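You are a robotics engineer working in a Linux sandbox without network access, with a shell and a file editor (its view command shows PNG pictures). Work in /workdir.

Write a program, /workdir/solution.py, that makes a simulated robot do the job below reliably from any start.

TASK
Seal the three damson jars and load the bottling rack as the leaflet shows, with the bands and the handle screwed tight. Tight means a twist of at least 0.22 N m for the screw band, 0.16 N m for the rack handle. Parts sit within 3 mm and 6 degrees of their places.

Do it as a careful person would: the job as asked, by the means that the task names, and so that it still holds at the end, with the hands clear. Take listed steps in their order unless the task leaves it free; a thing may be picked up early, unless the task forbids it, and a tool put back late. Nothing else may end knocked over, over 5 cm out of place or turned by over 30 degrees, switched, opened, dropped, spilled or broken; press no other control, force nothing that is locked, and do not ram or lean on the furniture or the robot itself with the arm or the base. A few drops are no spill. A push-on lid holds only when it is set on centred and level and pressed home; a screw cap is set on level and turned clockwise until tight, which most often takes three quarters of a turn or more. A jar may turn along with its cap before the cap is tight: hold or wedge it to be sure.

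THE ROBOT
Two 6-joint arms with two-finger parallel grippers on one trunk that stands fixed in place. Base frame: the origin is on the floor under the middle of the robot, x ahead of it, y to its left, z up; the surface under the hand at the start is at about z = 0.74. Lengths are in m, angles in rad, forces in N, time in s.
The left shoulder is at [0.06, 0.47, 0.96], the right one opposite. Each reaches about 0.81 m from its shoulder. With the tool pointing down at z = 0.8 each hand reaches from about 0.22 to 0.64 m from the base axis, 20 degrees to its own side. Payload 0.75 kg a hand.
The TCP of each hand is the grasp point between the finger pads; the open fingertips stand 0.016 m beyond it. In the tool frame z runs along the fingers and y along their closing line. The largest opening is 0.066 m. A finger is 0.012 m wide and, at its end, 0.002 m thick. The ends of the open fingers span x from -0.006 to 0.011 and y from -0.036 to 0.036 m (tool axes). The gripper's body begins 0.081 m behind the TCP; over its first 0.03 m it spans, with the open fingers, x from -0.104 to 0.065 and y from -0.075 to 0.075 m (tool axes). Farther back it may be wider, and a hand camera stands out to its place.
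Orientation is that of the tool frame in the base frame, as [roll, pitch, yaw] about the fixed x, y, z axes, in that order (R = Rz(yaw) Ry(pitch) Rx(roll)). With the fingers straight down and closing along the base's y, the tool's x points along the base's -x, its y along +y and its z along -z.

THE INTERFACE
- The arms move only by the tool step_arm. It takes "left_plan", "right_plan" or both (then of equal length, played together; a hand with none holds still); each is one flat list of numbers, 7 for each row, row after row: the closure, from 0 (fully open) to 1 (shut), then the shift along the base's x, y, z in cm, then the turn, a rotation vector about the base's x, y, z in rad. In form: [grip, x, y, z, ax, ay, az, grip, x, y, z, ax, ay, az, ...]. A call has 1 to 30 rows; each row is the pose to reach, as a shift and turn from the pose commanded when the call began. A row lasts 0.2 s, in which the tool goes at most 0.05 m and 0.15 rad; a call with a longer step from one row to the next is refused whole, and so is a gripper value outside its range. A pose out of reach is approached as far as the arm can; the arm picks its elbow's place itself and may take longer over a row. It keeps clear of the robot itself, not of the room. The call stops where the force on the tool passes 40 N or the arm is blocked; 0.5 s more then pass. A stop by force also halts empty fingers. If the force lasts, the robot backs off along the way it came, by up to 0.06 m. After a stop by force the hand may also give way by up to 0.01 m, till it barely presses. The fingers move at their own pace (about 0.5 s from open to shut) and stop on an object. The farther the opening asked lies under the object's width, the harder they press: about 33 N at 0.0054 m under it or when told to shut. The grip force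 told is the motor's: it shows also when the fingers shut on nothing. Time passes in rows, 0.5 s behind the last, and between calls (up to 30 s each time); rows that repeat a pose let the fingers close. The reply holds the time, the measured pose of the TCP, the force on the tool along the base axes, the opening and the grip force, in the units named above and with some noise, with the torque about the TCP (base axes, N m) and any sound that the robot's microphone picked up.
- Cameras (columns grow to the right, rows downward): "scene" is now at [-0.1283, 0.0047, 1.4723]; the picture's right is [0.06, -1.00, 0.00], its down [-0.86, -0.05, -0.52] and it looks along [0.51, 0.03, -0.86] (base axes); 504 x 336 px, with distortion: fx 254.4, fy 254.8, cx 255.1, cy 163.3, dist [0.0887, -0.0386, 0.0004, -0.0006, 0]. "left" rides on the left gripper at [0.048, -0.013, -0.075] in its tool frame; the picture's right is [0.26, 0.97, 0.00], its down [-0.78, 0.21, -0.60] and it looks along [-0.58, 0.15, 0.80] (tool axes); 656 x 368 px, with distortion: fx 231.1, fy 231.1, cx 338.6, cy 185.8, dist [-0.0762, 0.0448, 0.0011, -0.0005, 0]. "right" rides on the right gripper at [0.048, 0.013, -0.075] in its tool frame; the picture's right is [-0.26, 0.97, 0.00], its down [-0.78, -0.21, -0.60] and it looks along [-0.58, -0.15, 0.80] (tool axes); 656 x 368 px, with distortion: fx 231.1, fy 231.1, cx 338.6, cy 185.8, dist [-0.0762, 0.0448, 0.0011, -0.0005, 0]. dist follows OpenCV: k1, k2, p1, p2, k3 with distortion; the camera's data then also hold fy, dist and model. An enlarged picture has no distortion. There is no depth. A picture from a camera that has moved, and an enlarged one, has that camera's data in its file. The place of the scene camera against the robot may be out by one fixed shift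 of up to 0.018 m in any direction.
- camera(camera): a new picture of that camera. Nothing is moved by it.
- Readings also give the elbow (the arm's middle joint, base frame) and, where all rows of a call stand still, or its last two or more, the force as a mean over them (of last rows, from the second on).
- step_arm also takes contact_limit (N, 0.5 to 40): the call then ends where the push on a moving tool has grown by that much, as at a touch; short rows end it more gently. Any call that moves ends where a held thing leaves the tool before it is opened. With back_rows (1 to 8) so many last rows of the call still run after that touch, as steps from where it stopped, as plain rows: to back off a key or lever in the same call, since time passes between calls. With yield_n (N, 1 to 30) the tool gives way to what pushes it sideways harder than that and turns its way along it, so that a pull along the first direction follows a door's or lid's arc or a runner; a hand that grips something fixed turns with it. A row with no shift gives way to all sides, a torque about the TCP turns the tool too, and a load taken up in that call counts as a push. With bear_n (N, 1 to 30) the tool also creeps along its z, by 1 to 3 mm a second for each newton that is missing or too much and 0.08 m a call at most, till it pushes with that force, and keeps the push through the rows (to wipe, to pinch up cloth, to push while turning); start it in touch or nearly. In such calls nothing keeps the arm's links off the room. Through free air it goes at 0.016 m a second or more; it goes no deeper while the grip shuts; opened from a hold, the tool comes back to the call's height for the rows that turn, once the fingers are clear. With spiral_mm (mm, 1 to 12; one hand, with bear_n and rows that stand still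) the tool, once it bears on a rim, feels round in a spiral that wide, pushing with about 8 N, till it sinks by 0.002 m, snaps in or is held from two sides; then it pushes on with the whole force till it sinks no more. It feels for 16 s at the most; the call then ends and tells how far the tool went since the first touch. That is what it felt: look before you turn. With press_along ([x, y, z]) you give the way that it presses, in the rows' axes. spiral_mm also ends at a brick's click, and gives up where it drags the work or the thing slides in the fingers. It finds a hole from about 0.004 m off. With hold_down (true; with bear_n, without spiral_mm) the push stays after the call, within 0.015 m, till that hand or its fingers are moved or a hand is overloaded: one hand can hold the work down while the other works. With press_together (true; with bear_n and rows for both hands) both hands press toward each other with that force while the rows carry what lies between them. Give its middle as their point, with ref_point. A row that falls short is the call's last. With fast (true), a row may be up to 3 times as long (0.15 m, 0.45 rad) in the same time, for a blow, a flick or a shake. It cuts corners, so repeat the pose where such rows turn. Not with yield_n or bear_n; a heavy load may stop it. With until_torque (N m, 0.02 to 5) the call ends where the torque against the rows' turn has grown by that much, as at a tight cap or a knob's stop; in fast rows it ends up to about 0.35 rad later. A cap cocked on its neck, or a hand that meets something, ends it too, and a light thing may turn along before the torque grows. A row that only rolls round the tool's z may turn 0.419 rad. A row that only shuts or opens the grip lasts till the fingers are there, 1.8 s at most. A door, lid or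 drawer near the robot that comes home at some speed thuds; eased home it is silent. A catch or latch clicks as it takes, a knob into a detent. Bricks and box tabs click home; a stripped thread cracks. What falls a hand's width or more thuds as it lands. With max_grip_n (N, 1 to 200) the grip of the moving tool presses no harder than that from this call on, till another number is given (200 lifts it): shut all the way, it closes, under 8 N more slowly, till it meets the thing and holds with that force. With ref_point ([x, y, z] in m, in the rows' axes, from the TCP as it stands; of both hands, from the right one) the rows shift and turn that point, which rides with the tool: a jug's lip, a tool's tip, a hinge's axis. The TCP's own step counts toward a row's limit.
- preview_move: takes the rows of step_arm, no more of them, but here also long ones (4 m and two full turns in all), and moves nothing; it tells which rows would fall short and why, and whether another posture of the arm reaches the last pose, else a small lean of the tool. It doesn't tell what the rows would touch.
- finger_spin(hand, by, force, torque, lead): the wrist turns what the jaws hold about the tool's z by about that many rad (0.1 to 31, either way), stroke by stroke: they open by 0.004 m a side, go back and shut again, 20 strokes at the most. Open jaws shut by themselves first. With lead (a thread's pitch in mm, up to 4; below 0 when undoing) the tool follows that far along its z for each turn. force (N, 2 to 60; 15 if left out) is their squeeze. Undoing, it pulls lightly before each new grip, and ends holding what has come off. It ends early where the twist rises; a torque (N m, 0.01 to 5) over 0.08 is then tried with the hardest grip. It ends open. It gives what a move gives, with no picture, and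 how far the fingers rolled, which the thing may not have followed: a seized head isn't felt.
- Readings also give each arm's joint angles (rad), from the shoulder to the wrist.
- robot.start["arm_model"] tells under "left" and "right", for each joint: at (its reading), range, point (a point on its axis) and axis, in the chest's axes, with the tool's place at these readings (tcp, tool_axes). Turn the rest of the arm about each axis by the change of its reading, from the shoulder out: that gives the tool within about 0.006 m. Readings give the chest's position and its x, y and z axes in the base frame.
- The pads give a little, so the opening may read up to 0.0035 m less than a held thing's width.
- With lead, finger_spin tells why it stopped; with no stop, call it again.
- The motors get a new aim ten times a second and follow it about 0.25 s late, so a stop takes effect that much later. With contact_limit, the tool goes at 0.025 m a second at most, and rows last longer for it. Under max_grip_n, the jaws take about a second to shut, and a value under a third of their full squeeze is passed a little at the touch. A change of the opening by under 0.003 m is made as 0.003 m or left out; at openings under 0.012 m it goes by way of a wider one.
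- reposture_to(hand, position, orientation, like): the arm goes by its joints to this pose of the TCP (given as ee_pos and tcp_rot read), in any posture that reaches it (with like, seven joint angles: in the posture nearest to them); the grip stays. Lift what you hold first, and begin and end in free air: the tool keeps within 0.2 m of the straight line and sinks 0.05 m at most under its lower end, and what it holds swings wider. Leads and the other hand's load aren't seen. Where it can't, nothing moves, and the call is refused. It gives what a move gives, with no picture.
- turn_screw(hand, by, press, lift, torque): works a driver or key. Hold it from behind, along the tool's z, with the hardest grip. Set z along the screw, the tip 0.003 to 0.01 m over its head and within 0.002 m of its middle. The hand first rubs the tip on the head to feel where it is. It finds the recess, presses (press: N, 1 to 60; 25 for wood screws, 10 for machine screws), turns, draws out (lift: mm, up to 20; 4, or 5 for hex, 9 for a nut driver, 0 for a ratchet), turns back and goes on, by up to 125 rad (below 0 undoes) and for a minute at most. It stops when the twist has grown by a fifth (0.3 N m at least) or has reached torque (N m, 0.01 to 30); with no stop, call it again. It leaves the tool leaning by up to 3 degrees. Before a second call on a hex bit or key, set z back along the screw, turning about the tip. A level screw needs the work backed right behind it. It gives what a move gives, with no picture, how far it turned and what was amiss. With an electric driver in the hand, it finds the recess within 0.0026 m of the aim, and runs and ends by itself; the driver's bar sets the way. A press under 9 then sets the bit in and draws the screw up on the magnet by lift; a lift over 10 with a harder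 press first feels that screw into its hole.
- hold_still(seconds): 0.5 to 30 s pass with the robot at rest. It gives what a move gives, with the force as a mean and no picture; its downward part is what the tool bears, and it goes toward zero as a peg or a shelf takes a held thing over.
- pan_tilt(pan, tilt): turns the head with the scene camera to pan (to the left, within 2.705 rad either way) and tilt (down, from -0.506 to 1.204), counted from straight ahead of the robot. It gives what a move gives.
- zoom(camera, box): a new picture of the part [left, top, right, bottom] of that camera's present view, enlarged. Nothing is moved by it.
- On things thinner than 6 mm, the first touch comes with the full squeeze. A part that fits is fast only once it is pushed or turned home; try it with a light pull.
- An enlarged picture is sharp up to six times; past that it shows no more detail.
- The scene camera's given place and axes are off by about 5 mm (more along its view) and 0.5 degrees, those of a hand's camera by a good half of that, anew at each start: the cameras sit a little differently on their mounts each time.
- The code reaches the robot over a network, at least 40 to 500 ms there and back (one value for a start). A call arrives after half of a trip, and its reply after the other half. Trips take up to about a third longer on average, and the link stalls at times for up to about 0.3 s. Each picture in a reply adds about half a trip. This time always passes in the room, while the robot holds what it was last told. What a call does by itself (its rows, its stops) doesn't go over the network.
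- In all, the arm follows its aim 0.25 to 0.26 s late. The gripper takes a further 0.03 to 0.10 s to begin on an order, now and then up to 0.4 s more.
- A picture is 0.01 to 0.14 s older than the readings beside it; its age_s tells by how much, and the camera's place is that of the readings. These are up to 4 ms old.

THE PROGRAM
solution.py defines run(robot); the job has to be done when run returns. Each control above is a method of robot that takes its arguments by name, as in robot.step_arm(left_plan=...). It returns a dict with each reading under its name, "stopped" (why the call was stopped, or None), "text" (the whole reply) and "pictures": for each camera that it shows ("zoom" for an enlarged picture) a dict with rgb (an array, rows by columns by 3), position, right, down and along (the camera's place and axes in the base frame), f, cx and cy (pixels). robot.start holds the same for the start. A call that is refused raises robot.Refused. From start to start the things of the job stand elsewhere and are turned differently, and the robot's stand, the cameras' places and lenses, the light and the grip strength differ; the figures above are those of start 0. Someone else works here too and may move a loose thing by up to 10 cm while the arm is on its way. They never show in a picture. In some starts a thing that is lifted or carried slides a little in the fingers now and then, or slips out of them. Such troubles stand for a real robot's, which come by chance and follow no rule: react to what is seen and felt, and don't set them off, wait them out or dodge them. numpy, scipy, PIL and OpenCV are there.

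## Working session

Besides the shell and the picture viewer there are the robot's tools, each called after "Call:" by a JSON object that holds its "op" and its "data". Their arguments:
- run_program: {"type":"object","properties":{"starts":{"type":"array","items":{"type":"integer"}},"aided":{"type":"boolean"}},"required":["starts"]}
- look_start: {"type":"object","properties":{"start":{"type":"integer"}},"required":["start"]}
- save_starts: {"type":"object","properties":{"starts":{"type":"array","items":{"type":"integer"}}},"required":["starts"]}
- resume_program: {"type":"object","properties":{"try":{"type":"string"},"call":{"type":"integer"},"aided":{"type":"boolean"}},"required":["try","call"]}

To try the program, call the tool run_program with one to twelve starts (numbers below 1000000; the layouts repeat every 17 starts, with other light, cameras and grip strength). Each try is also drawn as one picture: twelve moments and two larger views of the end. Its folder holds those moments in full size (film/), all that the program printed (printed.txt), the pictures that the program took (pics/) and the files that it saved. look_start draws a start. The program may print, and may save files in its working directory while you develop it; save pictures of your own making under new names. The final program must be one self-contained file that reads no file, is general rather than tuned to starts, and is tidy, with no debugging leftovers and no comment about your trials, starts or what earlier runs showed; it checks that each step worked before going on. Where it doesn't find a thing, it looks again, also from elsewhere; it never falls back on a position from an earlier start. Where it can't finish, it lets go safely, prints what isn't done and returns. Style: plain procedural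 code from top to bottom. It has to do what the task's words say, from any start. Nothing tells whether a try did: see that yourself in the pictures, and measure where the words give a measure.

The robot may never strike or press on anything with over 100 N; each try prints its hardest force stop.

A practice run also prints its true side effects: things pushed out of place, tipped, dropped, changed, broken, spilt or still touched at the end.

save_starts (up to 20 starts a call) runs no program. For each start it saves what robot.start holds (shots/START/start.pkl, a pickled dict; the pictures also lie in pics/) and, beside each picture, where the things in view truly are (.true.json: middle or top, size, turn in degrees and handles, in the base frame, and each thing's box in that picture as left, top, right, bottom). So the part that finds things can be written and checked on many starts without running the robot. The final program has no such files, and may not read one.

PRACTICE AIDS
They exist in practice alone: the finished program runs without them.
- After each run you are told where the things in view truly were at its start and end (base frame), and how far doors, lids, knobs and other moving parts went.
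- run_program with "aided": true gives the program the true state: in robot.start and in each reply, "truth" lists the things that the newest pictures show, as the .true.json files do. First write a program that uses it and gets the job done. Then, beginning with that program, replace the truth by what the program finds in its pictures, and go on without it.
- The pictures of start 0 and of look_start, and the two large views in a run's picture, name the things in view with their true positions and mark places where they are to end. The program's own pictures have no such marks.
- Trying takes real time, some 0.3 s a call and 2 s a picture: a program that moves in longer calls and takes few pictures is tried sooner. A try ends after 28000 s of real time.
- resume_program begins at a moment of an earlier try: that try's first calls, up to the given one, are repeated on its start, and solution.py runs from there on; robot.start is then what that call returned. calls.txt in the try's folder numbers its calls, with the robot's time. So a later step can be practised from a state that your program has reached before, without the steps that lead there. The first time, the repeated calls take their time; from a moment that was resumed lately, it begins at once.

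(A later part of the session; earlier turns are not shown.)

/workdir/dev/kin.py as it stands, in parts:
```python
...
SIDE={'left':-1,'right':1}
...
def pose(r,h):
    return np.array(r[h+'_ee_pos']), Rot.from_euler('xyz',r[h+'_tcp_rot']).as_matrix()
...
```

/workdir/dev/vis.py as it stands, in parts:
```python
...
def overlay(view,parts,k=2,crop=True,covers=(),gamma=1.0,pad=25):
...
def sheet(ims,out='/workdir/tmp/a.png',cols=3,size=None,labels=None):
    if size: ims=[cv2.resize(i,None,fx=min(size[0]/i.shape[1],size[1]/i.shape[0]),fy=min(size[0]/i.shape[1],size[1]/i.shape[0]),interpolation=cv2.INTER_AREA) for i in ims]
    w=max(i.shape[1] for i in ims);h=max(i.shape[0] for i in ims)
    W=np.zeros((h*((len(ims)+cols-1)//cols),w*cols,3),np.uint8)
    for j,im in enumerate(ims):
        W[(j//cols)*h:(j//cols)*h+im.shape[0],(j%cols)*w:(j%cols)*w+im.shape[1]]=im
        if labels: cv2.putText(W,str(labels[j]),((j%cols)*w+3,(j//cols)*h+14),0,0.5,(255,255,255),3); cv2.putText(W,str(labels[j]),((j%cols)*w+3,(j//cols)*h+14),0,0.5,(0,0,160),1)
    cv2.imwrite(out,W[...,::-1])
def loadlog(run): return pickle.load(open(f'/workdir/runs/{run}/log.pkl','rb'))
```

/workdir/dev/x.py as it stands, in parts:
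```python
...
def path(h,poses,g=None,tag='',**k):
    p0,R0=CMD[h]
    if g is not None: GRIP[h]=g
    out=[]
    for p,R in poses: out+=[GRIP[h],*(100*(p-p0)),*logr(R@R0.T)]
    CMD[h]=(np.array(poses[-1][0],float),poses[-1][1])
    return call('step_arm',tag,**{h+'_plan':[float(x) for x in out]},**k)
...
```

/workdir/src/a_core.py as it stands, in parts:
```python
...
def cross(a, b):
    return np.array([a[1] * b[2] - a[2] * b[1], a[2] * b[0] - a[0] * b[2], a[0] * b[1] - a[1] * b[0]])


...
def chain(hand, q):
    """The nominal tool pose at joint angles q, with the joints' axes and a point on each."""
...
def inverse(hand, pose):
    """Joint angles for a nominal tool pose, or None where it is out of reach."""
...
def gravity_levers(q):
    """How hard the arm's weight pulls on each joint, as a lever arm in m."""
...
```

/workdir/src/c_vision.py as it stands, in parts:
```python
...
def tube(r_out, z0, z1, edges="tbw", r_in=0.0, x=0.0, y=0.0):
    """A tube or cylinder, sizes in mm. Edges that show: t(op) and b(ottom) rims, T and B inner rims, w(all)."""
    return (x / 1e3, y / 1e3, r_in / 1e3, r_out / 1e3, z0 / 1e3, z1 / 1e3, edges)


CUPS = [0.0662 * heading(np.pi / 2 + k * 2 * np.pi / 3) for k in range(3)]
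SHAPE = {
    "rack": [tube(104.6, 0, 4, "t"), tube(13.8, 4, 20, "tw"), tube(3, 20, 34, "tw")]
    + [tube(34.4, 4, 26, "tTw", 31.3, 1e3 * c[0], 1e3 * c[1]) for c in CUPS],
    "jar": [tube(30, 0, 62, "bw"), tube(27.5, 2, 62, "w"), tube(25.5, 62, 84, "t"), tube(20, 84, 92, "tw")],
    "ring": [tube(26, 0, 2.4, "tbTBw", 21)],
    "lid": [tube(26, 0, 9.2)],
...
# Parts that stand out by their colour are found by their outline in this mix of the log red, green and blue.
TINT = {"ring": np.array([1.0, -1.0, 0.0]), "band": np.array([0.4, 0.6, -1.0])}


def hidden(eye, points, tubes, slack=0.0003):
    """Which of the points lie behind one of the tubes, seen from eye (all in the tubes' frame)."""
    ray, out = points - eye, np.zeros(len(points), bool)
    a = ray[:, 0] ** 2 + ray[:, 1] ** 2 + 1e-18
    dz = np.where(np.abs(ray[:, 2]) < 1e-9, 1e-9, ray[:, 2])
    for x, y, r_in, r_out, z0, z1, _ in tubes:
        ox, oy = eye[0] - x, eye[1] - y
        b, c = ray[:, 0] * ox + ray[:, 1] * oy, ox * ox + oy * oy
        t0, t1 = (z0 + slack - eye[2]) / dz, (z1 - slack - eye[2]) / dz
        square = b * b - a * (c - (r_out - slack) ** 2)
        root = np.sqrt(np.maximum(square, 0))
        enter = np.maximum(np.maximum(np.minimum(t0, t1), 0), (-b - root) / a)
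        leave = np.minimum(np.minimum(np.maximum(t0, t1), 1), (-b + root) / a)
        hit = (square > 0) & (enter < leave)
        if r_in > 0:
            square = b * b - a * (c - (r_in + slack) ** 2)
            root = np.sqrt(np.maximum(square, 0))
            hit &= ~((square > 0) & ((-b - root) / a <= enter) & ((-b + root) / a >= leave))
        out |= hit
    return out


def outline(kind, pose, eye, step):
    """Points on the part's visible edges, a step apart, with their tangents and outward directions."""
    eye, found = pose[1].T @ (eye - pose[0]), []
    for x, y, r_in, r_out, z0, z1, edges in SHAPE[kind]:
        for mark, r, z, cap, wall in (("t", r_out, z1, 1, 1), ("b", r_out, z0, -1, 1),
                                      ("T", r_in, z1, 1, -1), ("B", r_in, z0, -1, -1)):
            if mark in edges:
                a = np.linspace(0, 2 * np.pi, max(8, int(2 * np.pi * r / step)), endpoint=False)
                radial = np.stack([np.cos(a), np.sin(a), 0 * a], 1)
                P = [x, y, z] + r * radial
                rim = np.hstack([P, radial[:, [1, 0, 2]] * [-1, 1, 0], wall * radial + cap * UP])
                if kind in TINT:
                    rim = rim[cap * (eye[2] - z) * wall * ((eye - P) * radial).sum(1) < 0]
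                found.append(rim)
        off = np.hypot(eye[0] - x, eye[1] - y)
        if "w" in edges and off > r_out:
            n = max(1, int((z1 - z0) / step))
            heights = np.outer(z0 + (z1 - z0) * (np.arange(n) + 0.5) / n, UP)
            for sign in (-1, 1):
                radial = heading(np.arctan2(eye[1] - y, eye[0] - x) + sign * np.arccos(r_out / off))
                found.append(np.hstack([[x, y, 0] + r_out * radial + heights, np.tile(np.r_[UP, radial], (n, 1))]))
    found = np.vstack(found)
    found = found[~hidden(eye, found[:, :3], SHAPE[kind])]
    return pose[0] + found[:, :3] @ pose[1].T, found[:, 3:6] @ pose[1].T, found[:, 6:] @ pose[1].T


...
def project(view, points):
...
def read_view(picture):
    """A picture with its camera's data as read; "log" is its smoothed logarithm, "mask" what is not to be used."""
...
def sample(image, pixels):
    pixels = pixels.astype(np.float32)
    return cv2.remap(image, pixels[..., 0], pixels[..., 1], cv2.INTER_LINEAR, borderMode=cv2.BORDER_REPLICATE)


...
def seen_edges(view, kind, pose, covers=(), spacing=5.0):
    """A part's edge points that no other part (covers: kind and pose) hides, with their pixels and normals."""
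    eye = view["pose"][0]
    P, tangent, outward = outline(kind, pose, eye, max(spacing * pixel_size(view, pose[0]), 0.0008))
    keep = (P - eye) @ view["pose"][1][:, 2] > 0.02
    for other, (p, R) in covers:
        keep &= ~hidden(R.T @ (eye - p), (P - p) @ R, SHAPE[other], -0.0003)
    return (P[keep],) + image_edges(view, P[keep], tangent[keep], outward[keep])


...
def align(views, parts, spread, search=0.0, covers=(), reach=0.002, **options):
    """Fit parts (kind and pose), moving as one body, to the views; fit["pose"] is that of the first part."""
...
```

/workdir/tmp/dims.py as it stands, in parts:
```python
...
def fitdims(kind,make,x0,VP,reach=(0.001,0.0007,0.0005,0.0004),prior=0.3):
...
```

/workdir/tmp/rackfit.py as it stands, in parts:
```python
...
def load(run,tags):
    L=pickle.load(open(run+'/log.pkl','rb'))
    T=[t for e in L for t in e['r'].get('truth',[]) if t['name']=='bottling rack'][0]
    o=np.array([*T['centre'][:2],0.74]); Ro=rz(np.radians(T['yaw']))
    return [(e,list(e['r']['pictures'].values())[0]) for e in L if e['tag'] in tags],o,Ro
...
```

View /workdir/tmp/a.png

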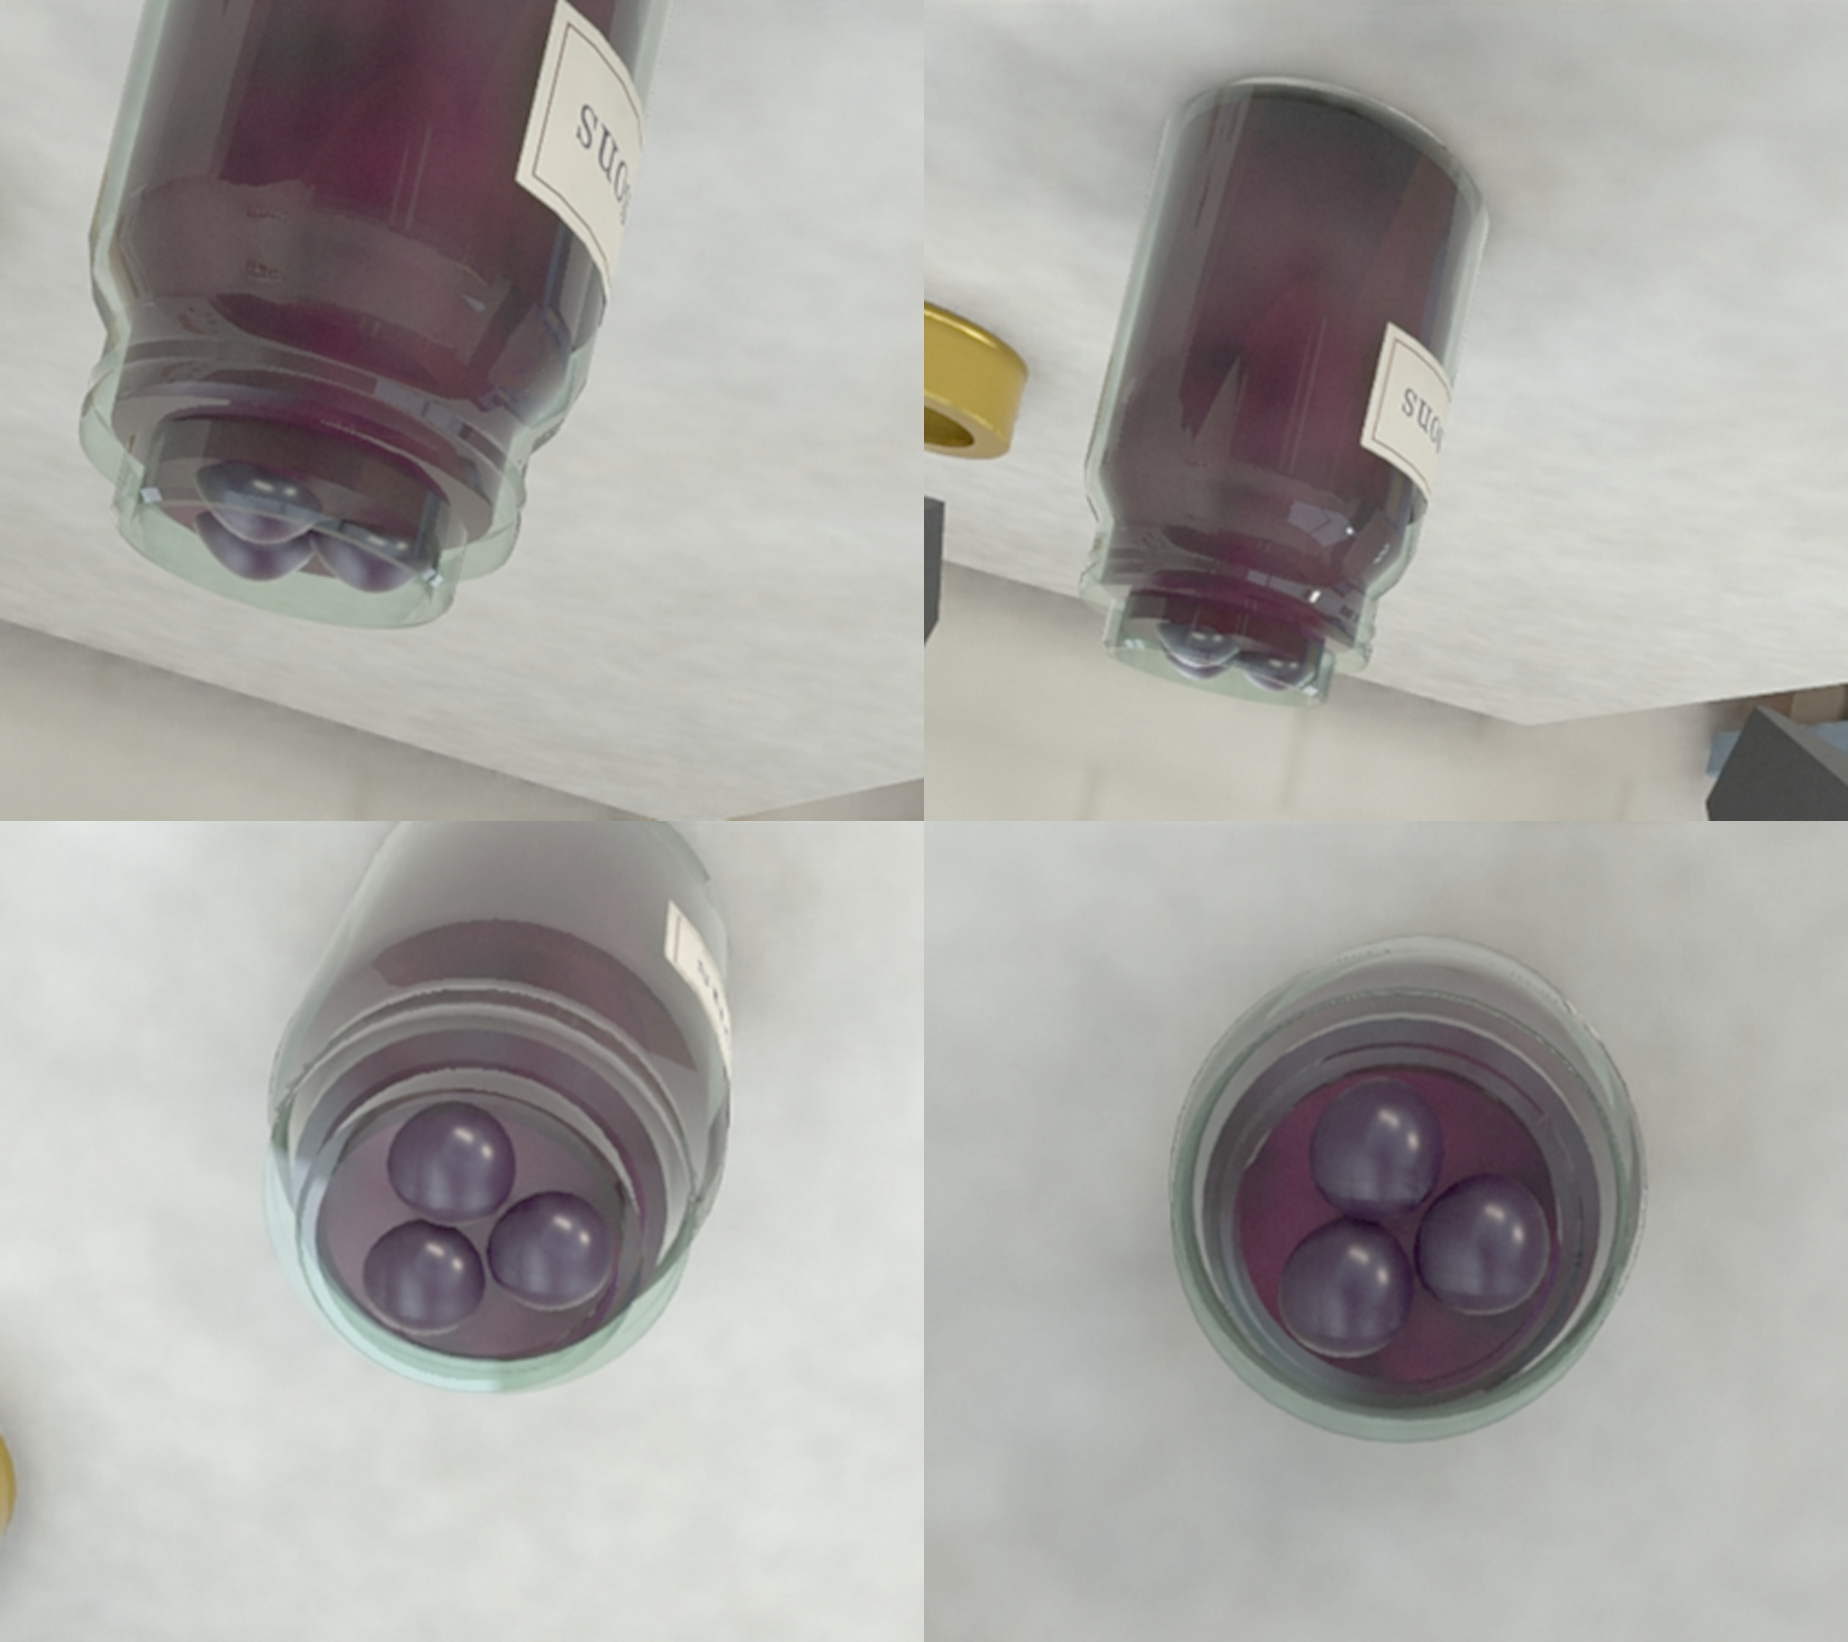

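```bash
cd /workdir; python3 - <<'E'
s=open('src/c_vision.py').read()
s=s.replace('''    """A tube or cylinder, sizes in mm. Edges that show: t(op) and b(ottom) rims, T and B inner rims, w(all)."""''','''    """A tube or cylinder, sizes in mm. Edges that show: t(op) and b(ottom) rims, T and B inner rims, w(all).

    A g among them marks glass, which hides only glass.
    """''')
s=s.replace('''    eye, found = pose[1].T @ (eye - pose[0]), []
    for x, y, r_in, r_out, z0, z1, edges in SHAPE[kind]:
''','''    eye, layers = pose[1].T @ (eye - pose[0]), {}
    for x, y, r_in, r_out, z0, z1, edges in SHAPE[kind]:
        found = layers.setdefault("g" in edges, [np.zeros((0, 9))])
''')
s=s.replace('''    found = np.vstack(found)
    found = found[~hidden(eye, found[:, :3], SHAPE[kind])]
''','''    layers = {glass: np.vstack(found) for glass, found in layers.items()}
    found = np.vstack([P[~hidden(eye, P[:, :3], SHAPE[kind] if glass else opaque(kind))] for glass, P in layers.items()])
''')
s=s.replace('''def hidden(eye''','''def opaque(kind):
    return [t for t in SHAPE[kind] if "g" not in t[6]]


def hidden(eye''')
s=s.replace("(P - p) @ R, SHAPE[other], -0.0003)","(P - p) @ R, opaque(other), -0.0003)")
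s=s.replace('''TINT = {"ring": np.array([1.0, -1.0, 0.0]), "band": np.array([0.4, 0.6, -1.0])}''','''TINT = {"ring": np.array([1.0, -1.0, 0.0]), "band": np.array([0.4, 0.6, -1.0]), "jar": np.array([-0.5, -0.4, -0.3])}''')
open('src/c_vision.py','w').write(s)
E
cat > tmp/j2.py <<'E'
import sys; sys.path.insert(0,'tmp')
exec(open('tmp/dims.py').read().split("if __name__")[0])
L=loadlog('007_start20'); S=pickle.load(open('tmp/g1.pkl','rb'))
G=lambda k:[(read_view(L[i]['r']['pictures']['zoom']),p) for i,kk,p in S if kk==k]
make=lambda a,b,c,d,e,f,g,h,i,j,k,l:[tube(30,1,a,'tbwg'),tube(b,l,c,'twg'),tube(d,c,92,'twg'),tube(e,f,g,'tbw'),tube(h,g,i,'tw'),tube(j,i,k,'tw')]
x0=[63,25.5,84,20,27.5,3,63,23,82,18,87,75]
SHAPE['jar']=make(*x0); VP=[]
for v,p in G('jar'):
    f=align([v],[('jar',p)],[.005]*3+[.04]*3,0.005,depths=(-.006,-.003,0,.003,.006),reach=0.002); print(f['good'],f['motion']*1000); VP.append((v,f['pose']))
VP=fitdims('jar',make,x0,VP,reach=(.0012,.0008,.0006,.0005),prior=0.15)
sheet([overlay(v,[('jar',p)],gamma=.6,k=3) for v,p in VP],cols=2,size=(900,800))
pickle.dump([p for v,p in VP],open('tmp/j2.pkl','wb'))
E
python3 tmp/j2.py
```

```text
0.5100323997638471 [ 0.71  0.13 -0.24 14.69 -5.    0.03]
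0.4284789449330923 [ -1.43  -2.46  -2.09   4.   -10.24  -0.63]
0.3745313187532646 [ 3.76  2.09 -0.38  8.89 -3.72 -0.48]
0.3668058102171918 [  1.48  -0.84   8.3   15.87 -30.91  -0.16]
jar [63.7  25.51 84.19 20.28 27.43  3.22 63.26 22.97 81.87 18.07 86.93 75.  ] 0.29986551403671624
jar [64.06 25.5  84.15 20.23 27.35  3.32 63.42 22.92 81.47 17.98 86.81 75.  ] 0.2494455910550385
jar [63.77 25.41 84.17 20.25 27.26  3.58 63.22 22.94 81.15 17.94 86.75 75.  ] 0.21092499129956277
jar [63.4  25.32 84.25 20.24 27.27  3.95 62.89 22.95 81.06 17.98 86.68 75.  ] 0.17272205941930638
```

View /workdir/tmp/a.png

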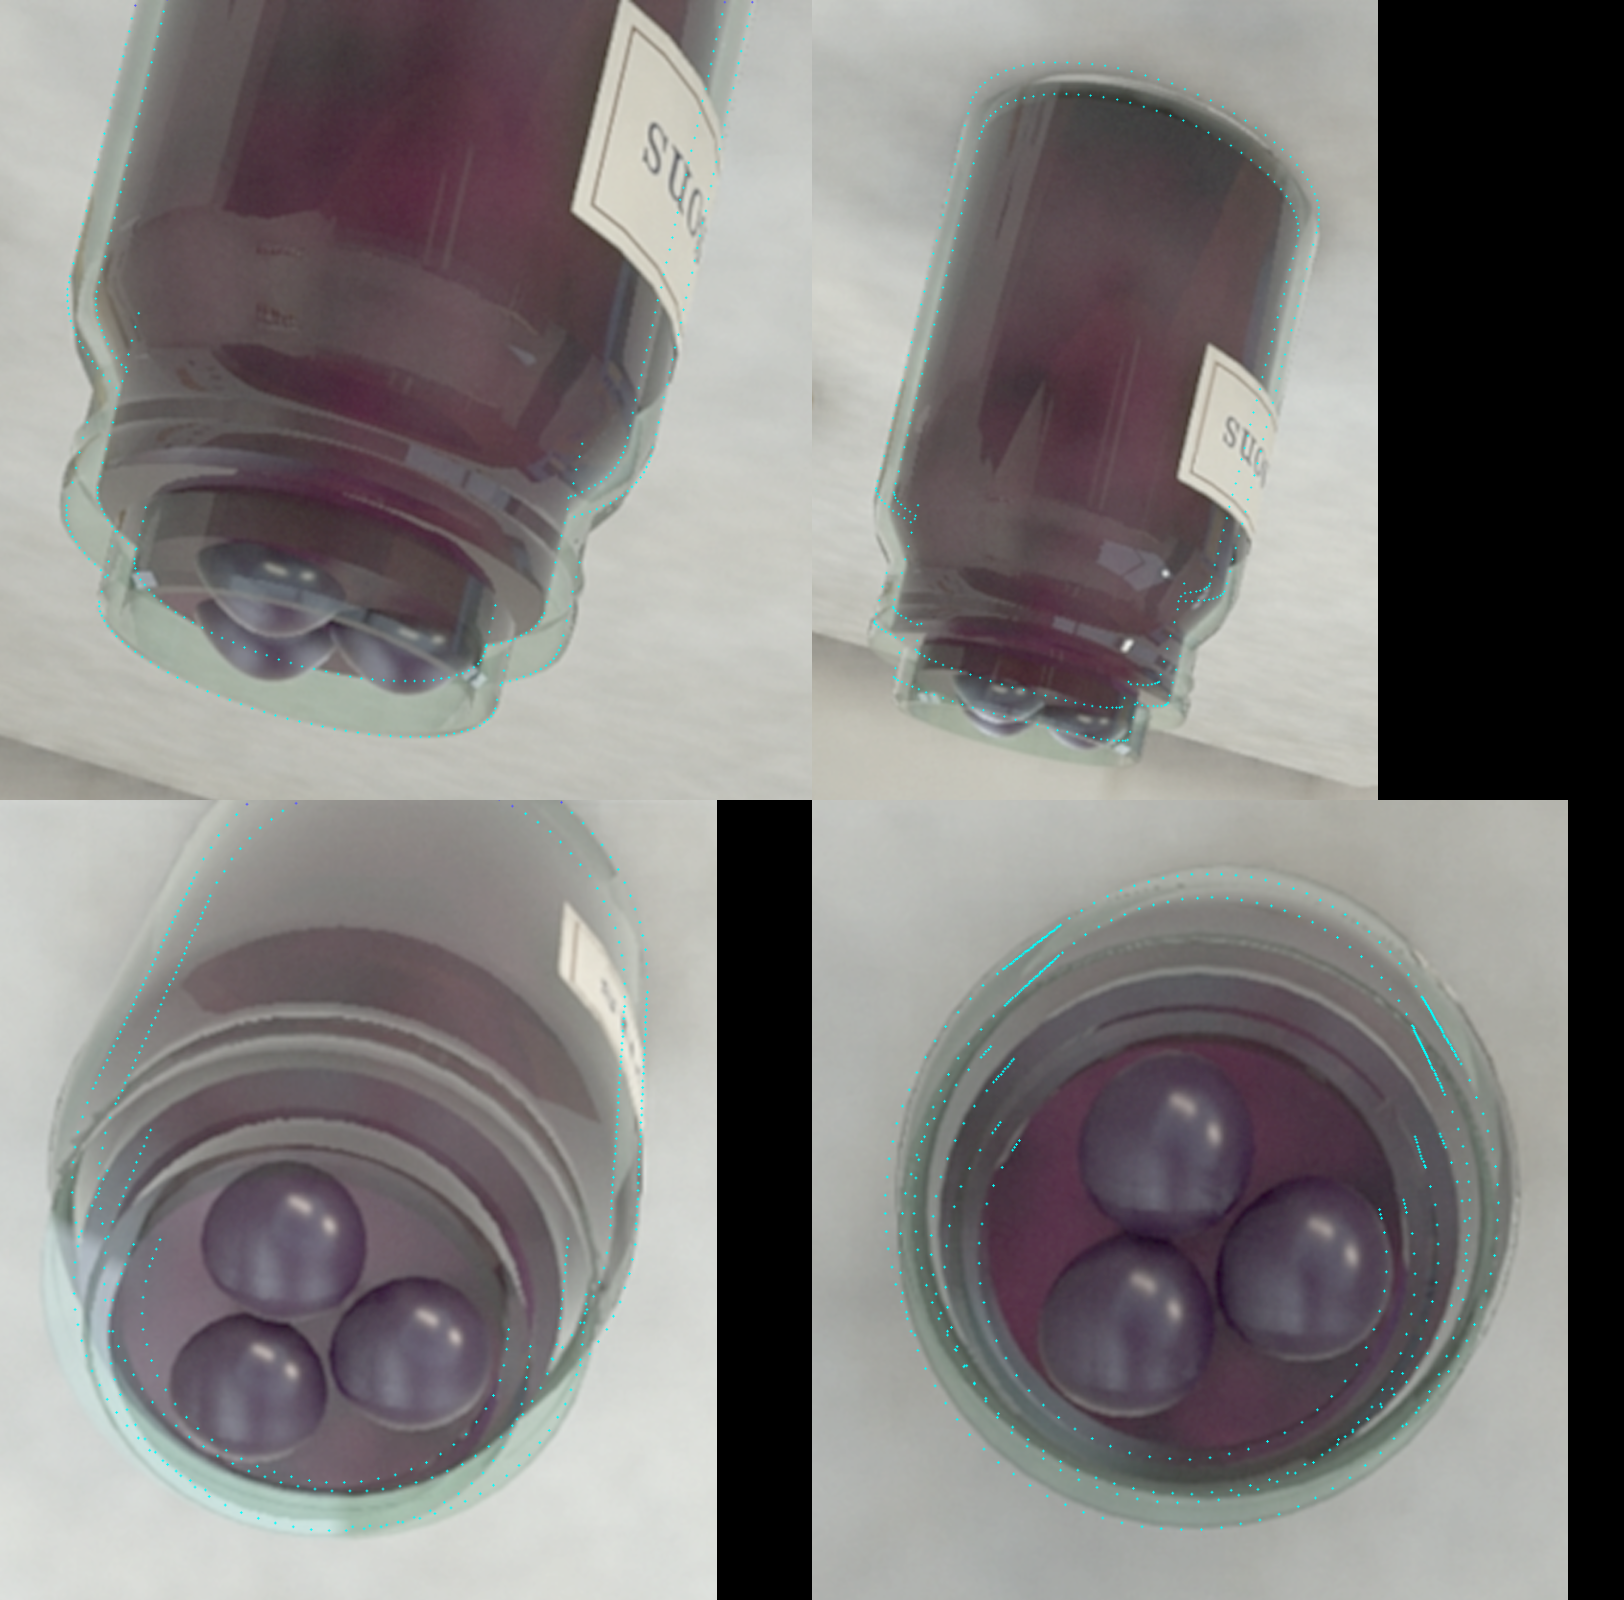

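```bash
cd /workdir; cat > tmp/an10.py <<'E'
exec(open('/workdir/dev/vis.py').read())
np.set_printoptions(precision=3)
def rpose(r,h): return np.array(r[h+'_ee_pos']), Rotation.from_euler('xyz',r[h+'_tcp_rot']).as_matrix()
for run,hs in (('008_start42',SIDE),('006_start0',['left']),('006_start25',['right'])):
  L=loadlog(run)
  for h in hs:
    D=[]
    for e in L:
        if e['name']!='step_arm' or h+'_plan' not in e['args']: continue
        if run[:3]=='008' and not e['tag'].startswith('j'): continue
        q=inverse(h,rpose(e['r'],h)); qc=inverse(h,e['cmd'][h])
        if q is None or qc is None or np.abs(q-qc).max()>.07: continue
        p,R,ax,pt=chain(h,q); J=np.vstack([np.cross(ax,p-pt).T,ax.T])
        D.append((qc-q,J.T@np.r_[e['r'][h+'_wrist_force'],e['r'][h+'_wrist_torque']],gravity_levers(q)))
    out=[]
    for j in range(6):
        S=np.array([(d[0][j],d[2][j],1,d[1][j]) for d in D]); cols=[0,2] if run[:3]=='008' or j in(0,5) else [0,1]
        x=np.linalg.lstsq(S[:,cols],S[:,3],rcond=None)[0]; out.append('K%.1f b%.2f sd%.2f/%.2f'%(x[0],x[1],(S[:,3]-S[:,cols]@x).std(),S[:,3].std()))
    print(run,h,out)
E
python3 tmp/an10.py
```

```text
008_start42 left ['K-28.9 b0.03 sd0.27/0.28', 'K14.6 b0.58 sd0.25/0.38', 'K-202.2 b-1.11 sd0.89/1.95', 'K-11.1 b-0.00 sd0.11/0.12', 'K174.9 b0.05 sd0.73/1.22', 'K-4.9 b0.01 sd0.03/0.03']
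008_start42 right ['K-36.8 b0.07 sd0.29/0.31', 'K13.7 b0.58 sd0.26/0.37', 'K-195.5 b-0.66 sd0.99/1.95', 'K-12.8 b0.00 sd0.12/0.13', 'K178.2 b0.34 sd0.76/1.24', 'K-3.4 b0.01 sd0.03/0.03']
006_start0 left ['K-13.2 b0.01 sd0.28/0.28', 'K12.6 b2.32 sd0.95/0.97', 'K-154.7 b-7.91 sd1.24/2.05', 'K-0.6 b1.46 sd0.10/0.10', 'K136.0 b59.01 sd1.08/1.42', 'K-0.3 b0.00 sd0.03/0.03']
006_start25 right ['K-19.9 b-0.04 sd0.26/0.26', 'K20.0 b2.52 sd0.82/0.88', 'K-172.7 b-7.11 sd1.02/1.87', 'K0.7 b11.45 sd0.10/0.10', 'K137.8 b48.59 sd1.02/1.33', 'K-0.4 b-0.00 sd0.02/0.02']
```

```bash
cd /workdir
cat > tmp/top.py <<'E'
exec(open('/workdir/dev/vis.py').read())
ims=[]
for i in range(17):
    st=pickle.load(open(f'shots/{i}/start.pkl','rb')); v=read_view(st['pictures']['scene'])
    X,Y=np.meshgrid(np.arange(1.0,0.05,-0.004),np.arange(1.0,-0.9,-0.004),indexing='ij')
    im=sample(v['rgb'],project(v,np.stack([X,Y,0*X+TABLE],-1))).copy()
    for x in(.2,.4,.6,.8):
        for y in np.arange(-.8,.9,.2): cv2.circle(im,(int((1-y)/.004),int((1-x)/.004)),1,(255,0,0),-1)
    ims.append(im)
sheet(ims,cols=4,labels=list(range(17)))
E
python3 tmp/top.py
```

```text
(no output)
```

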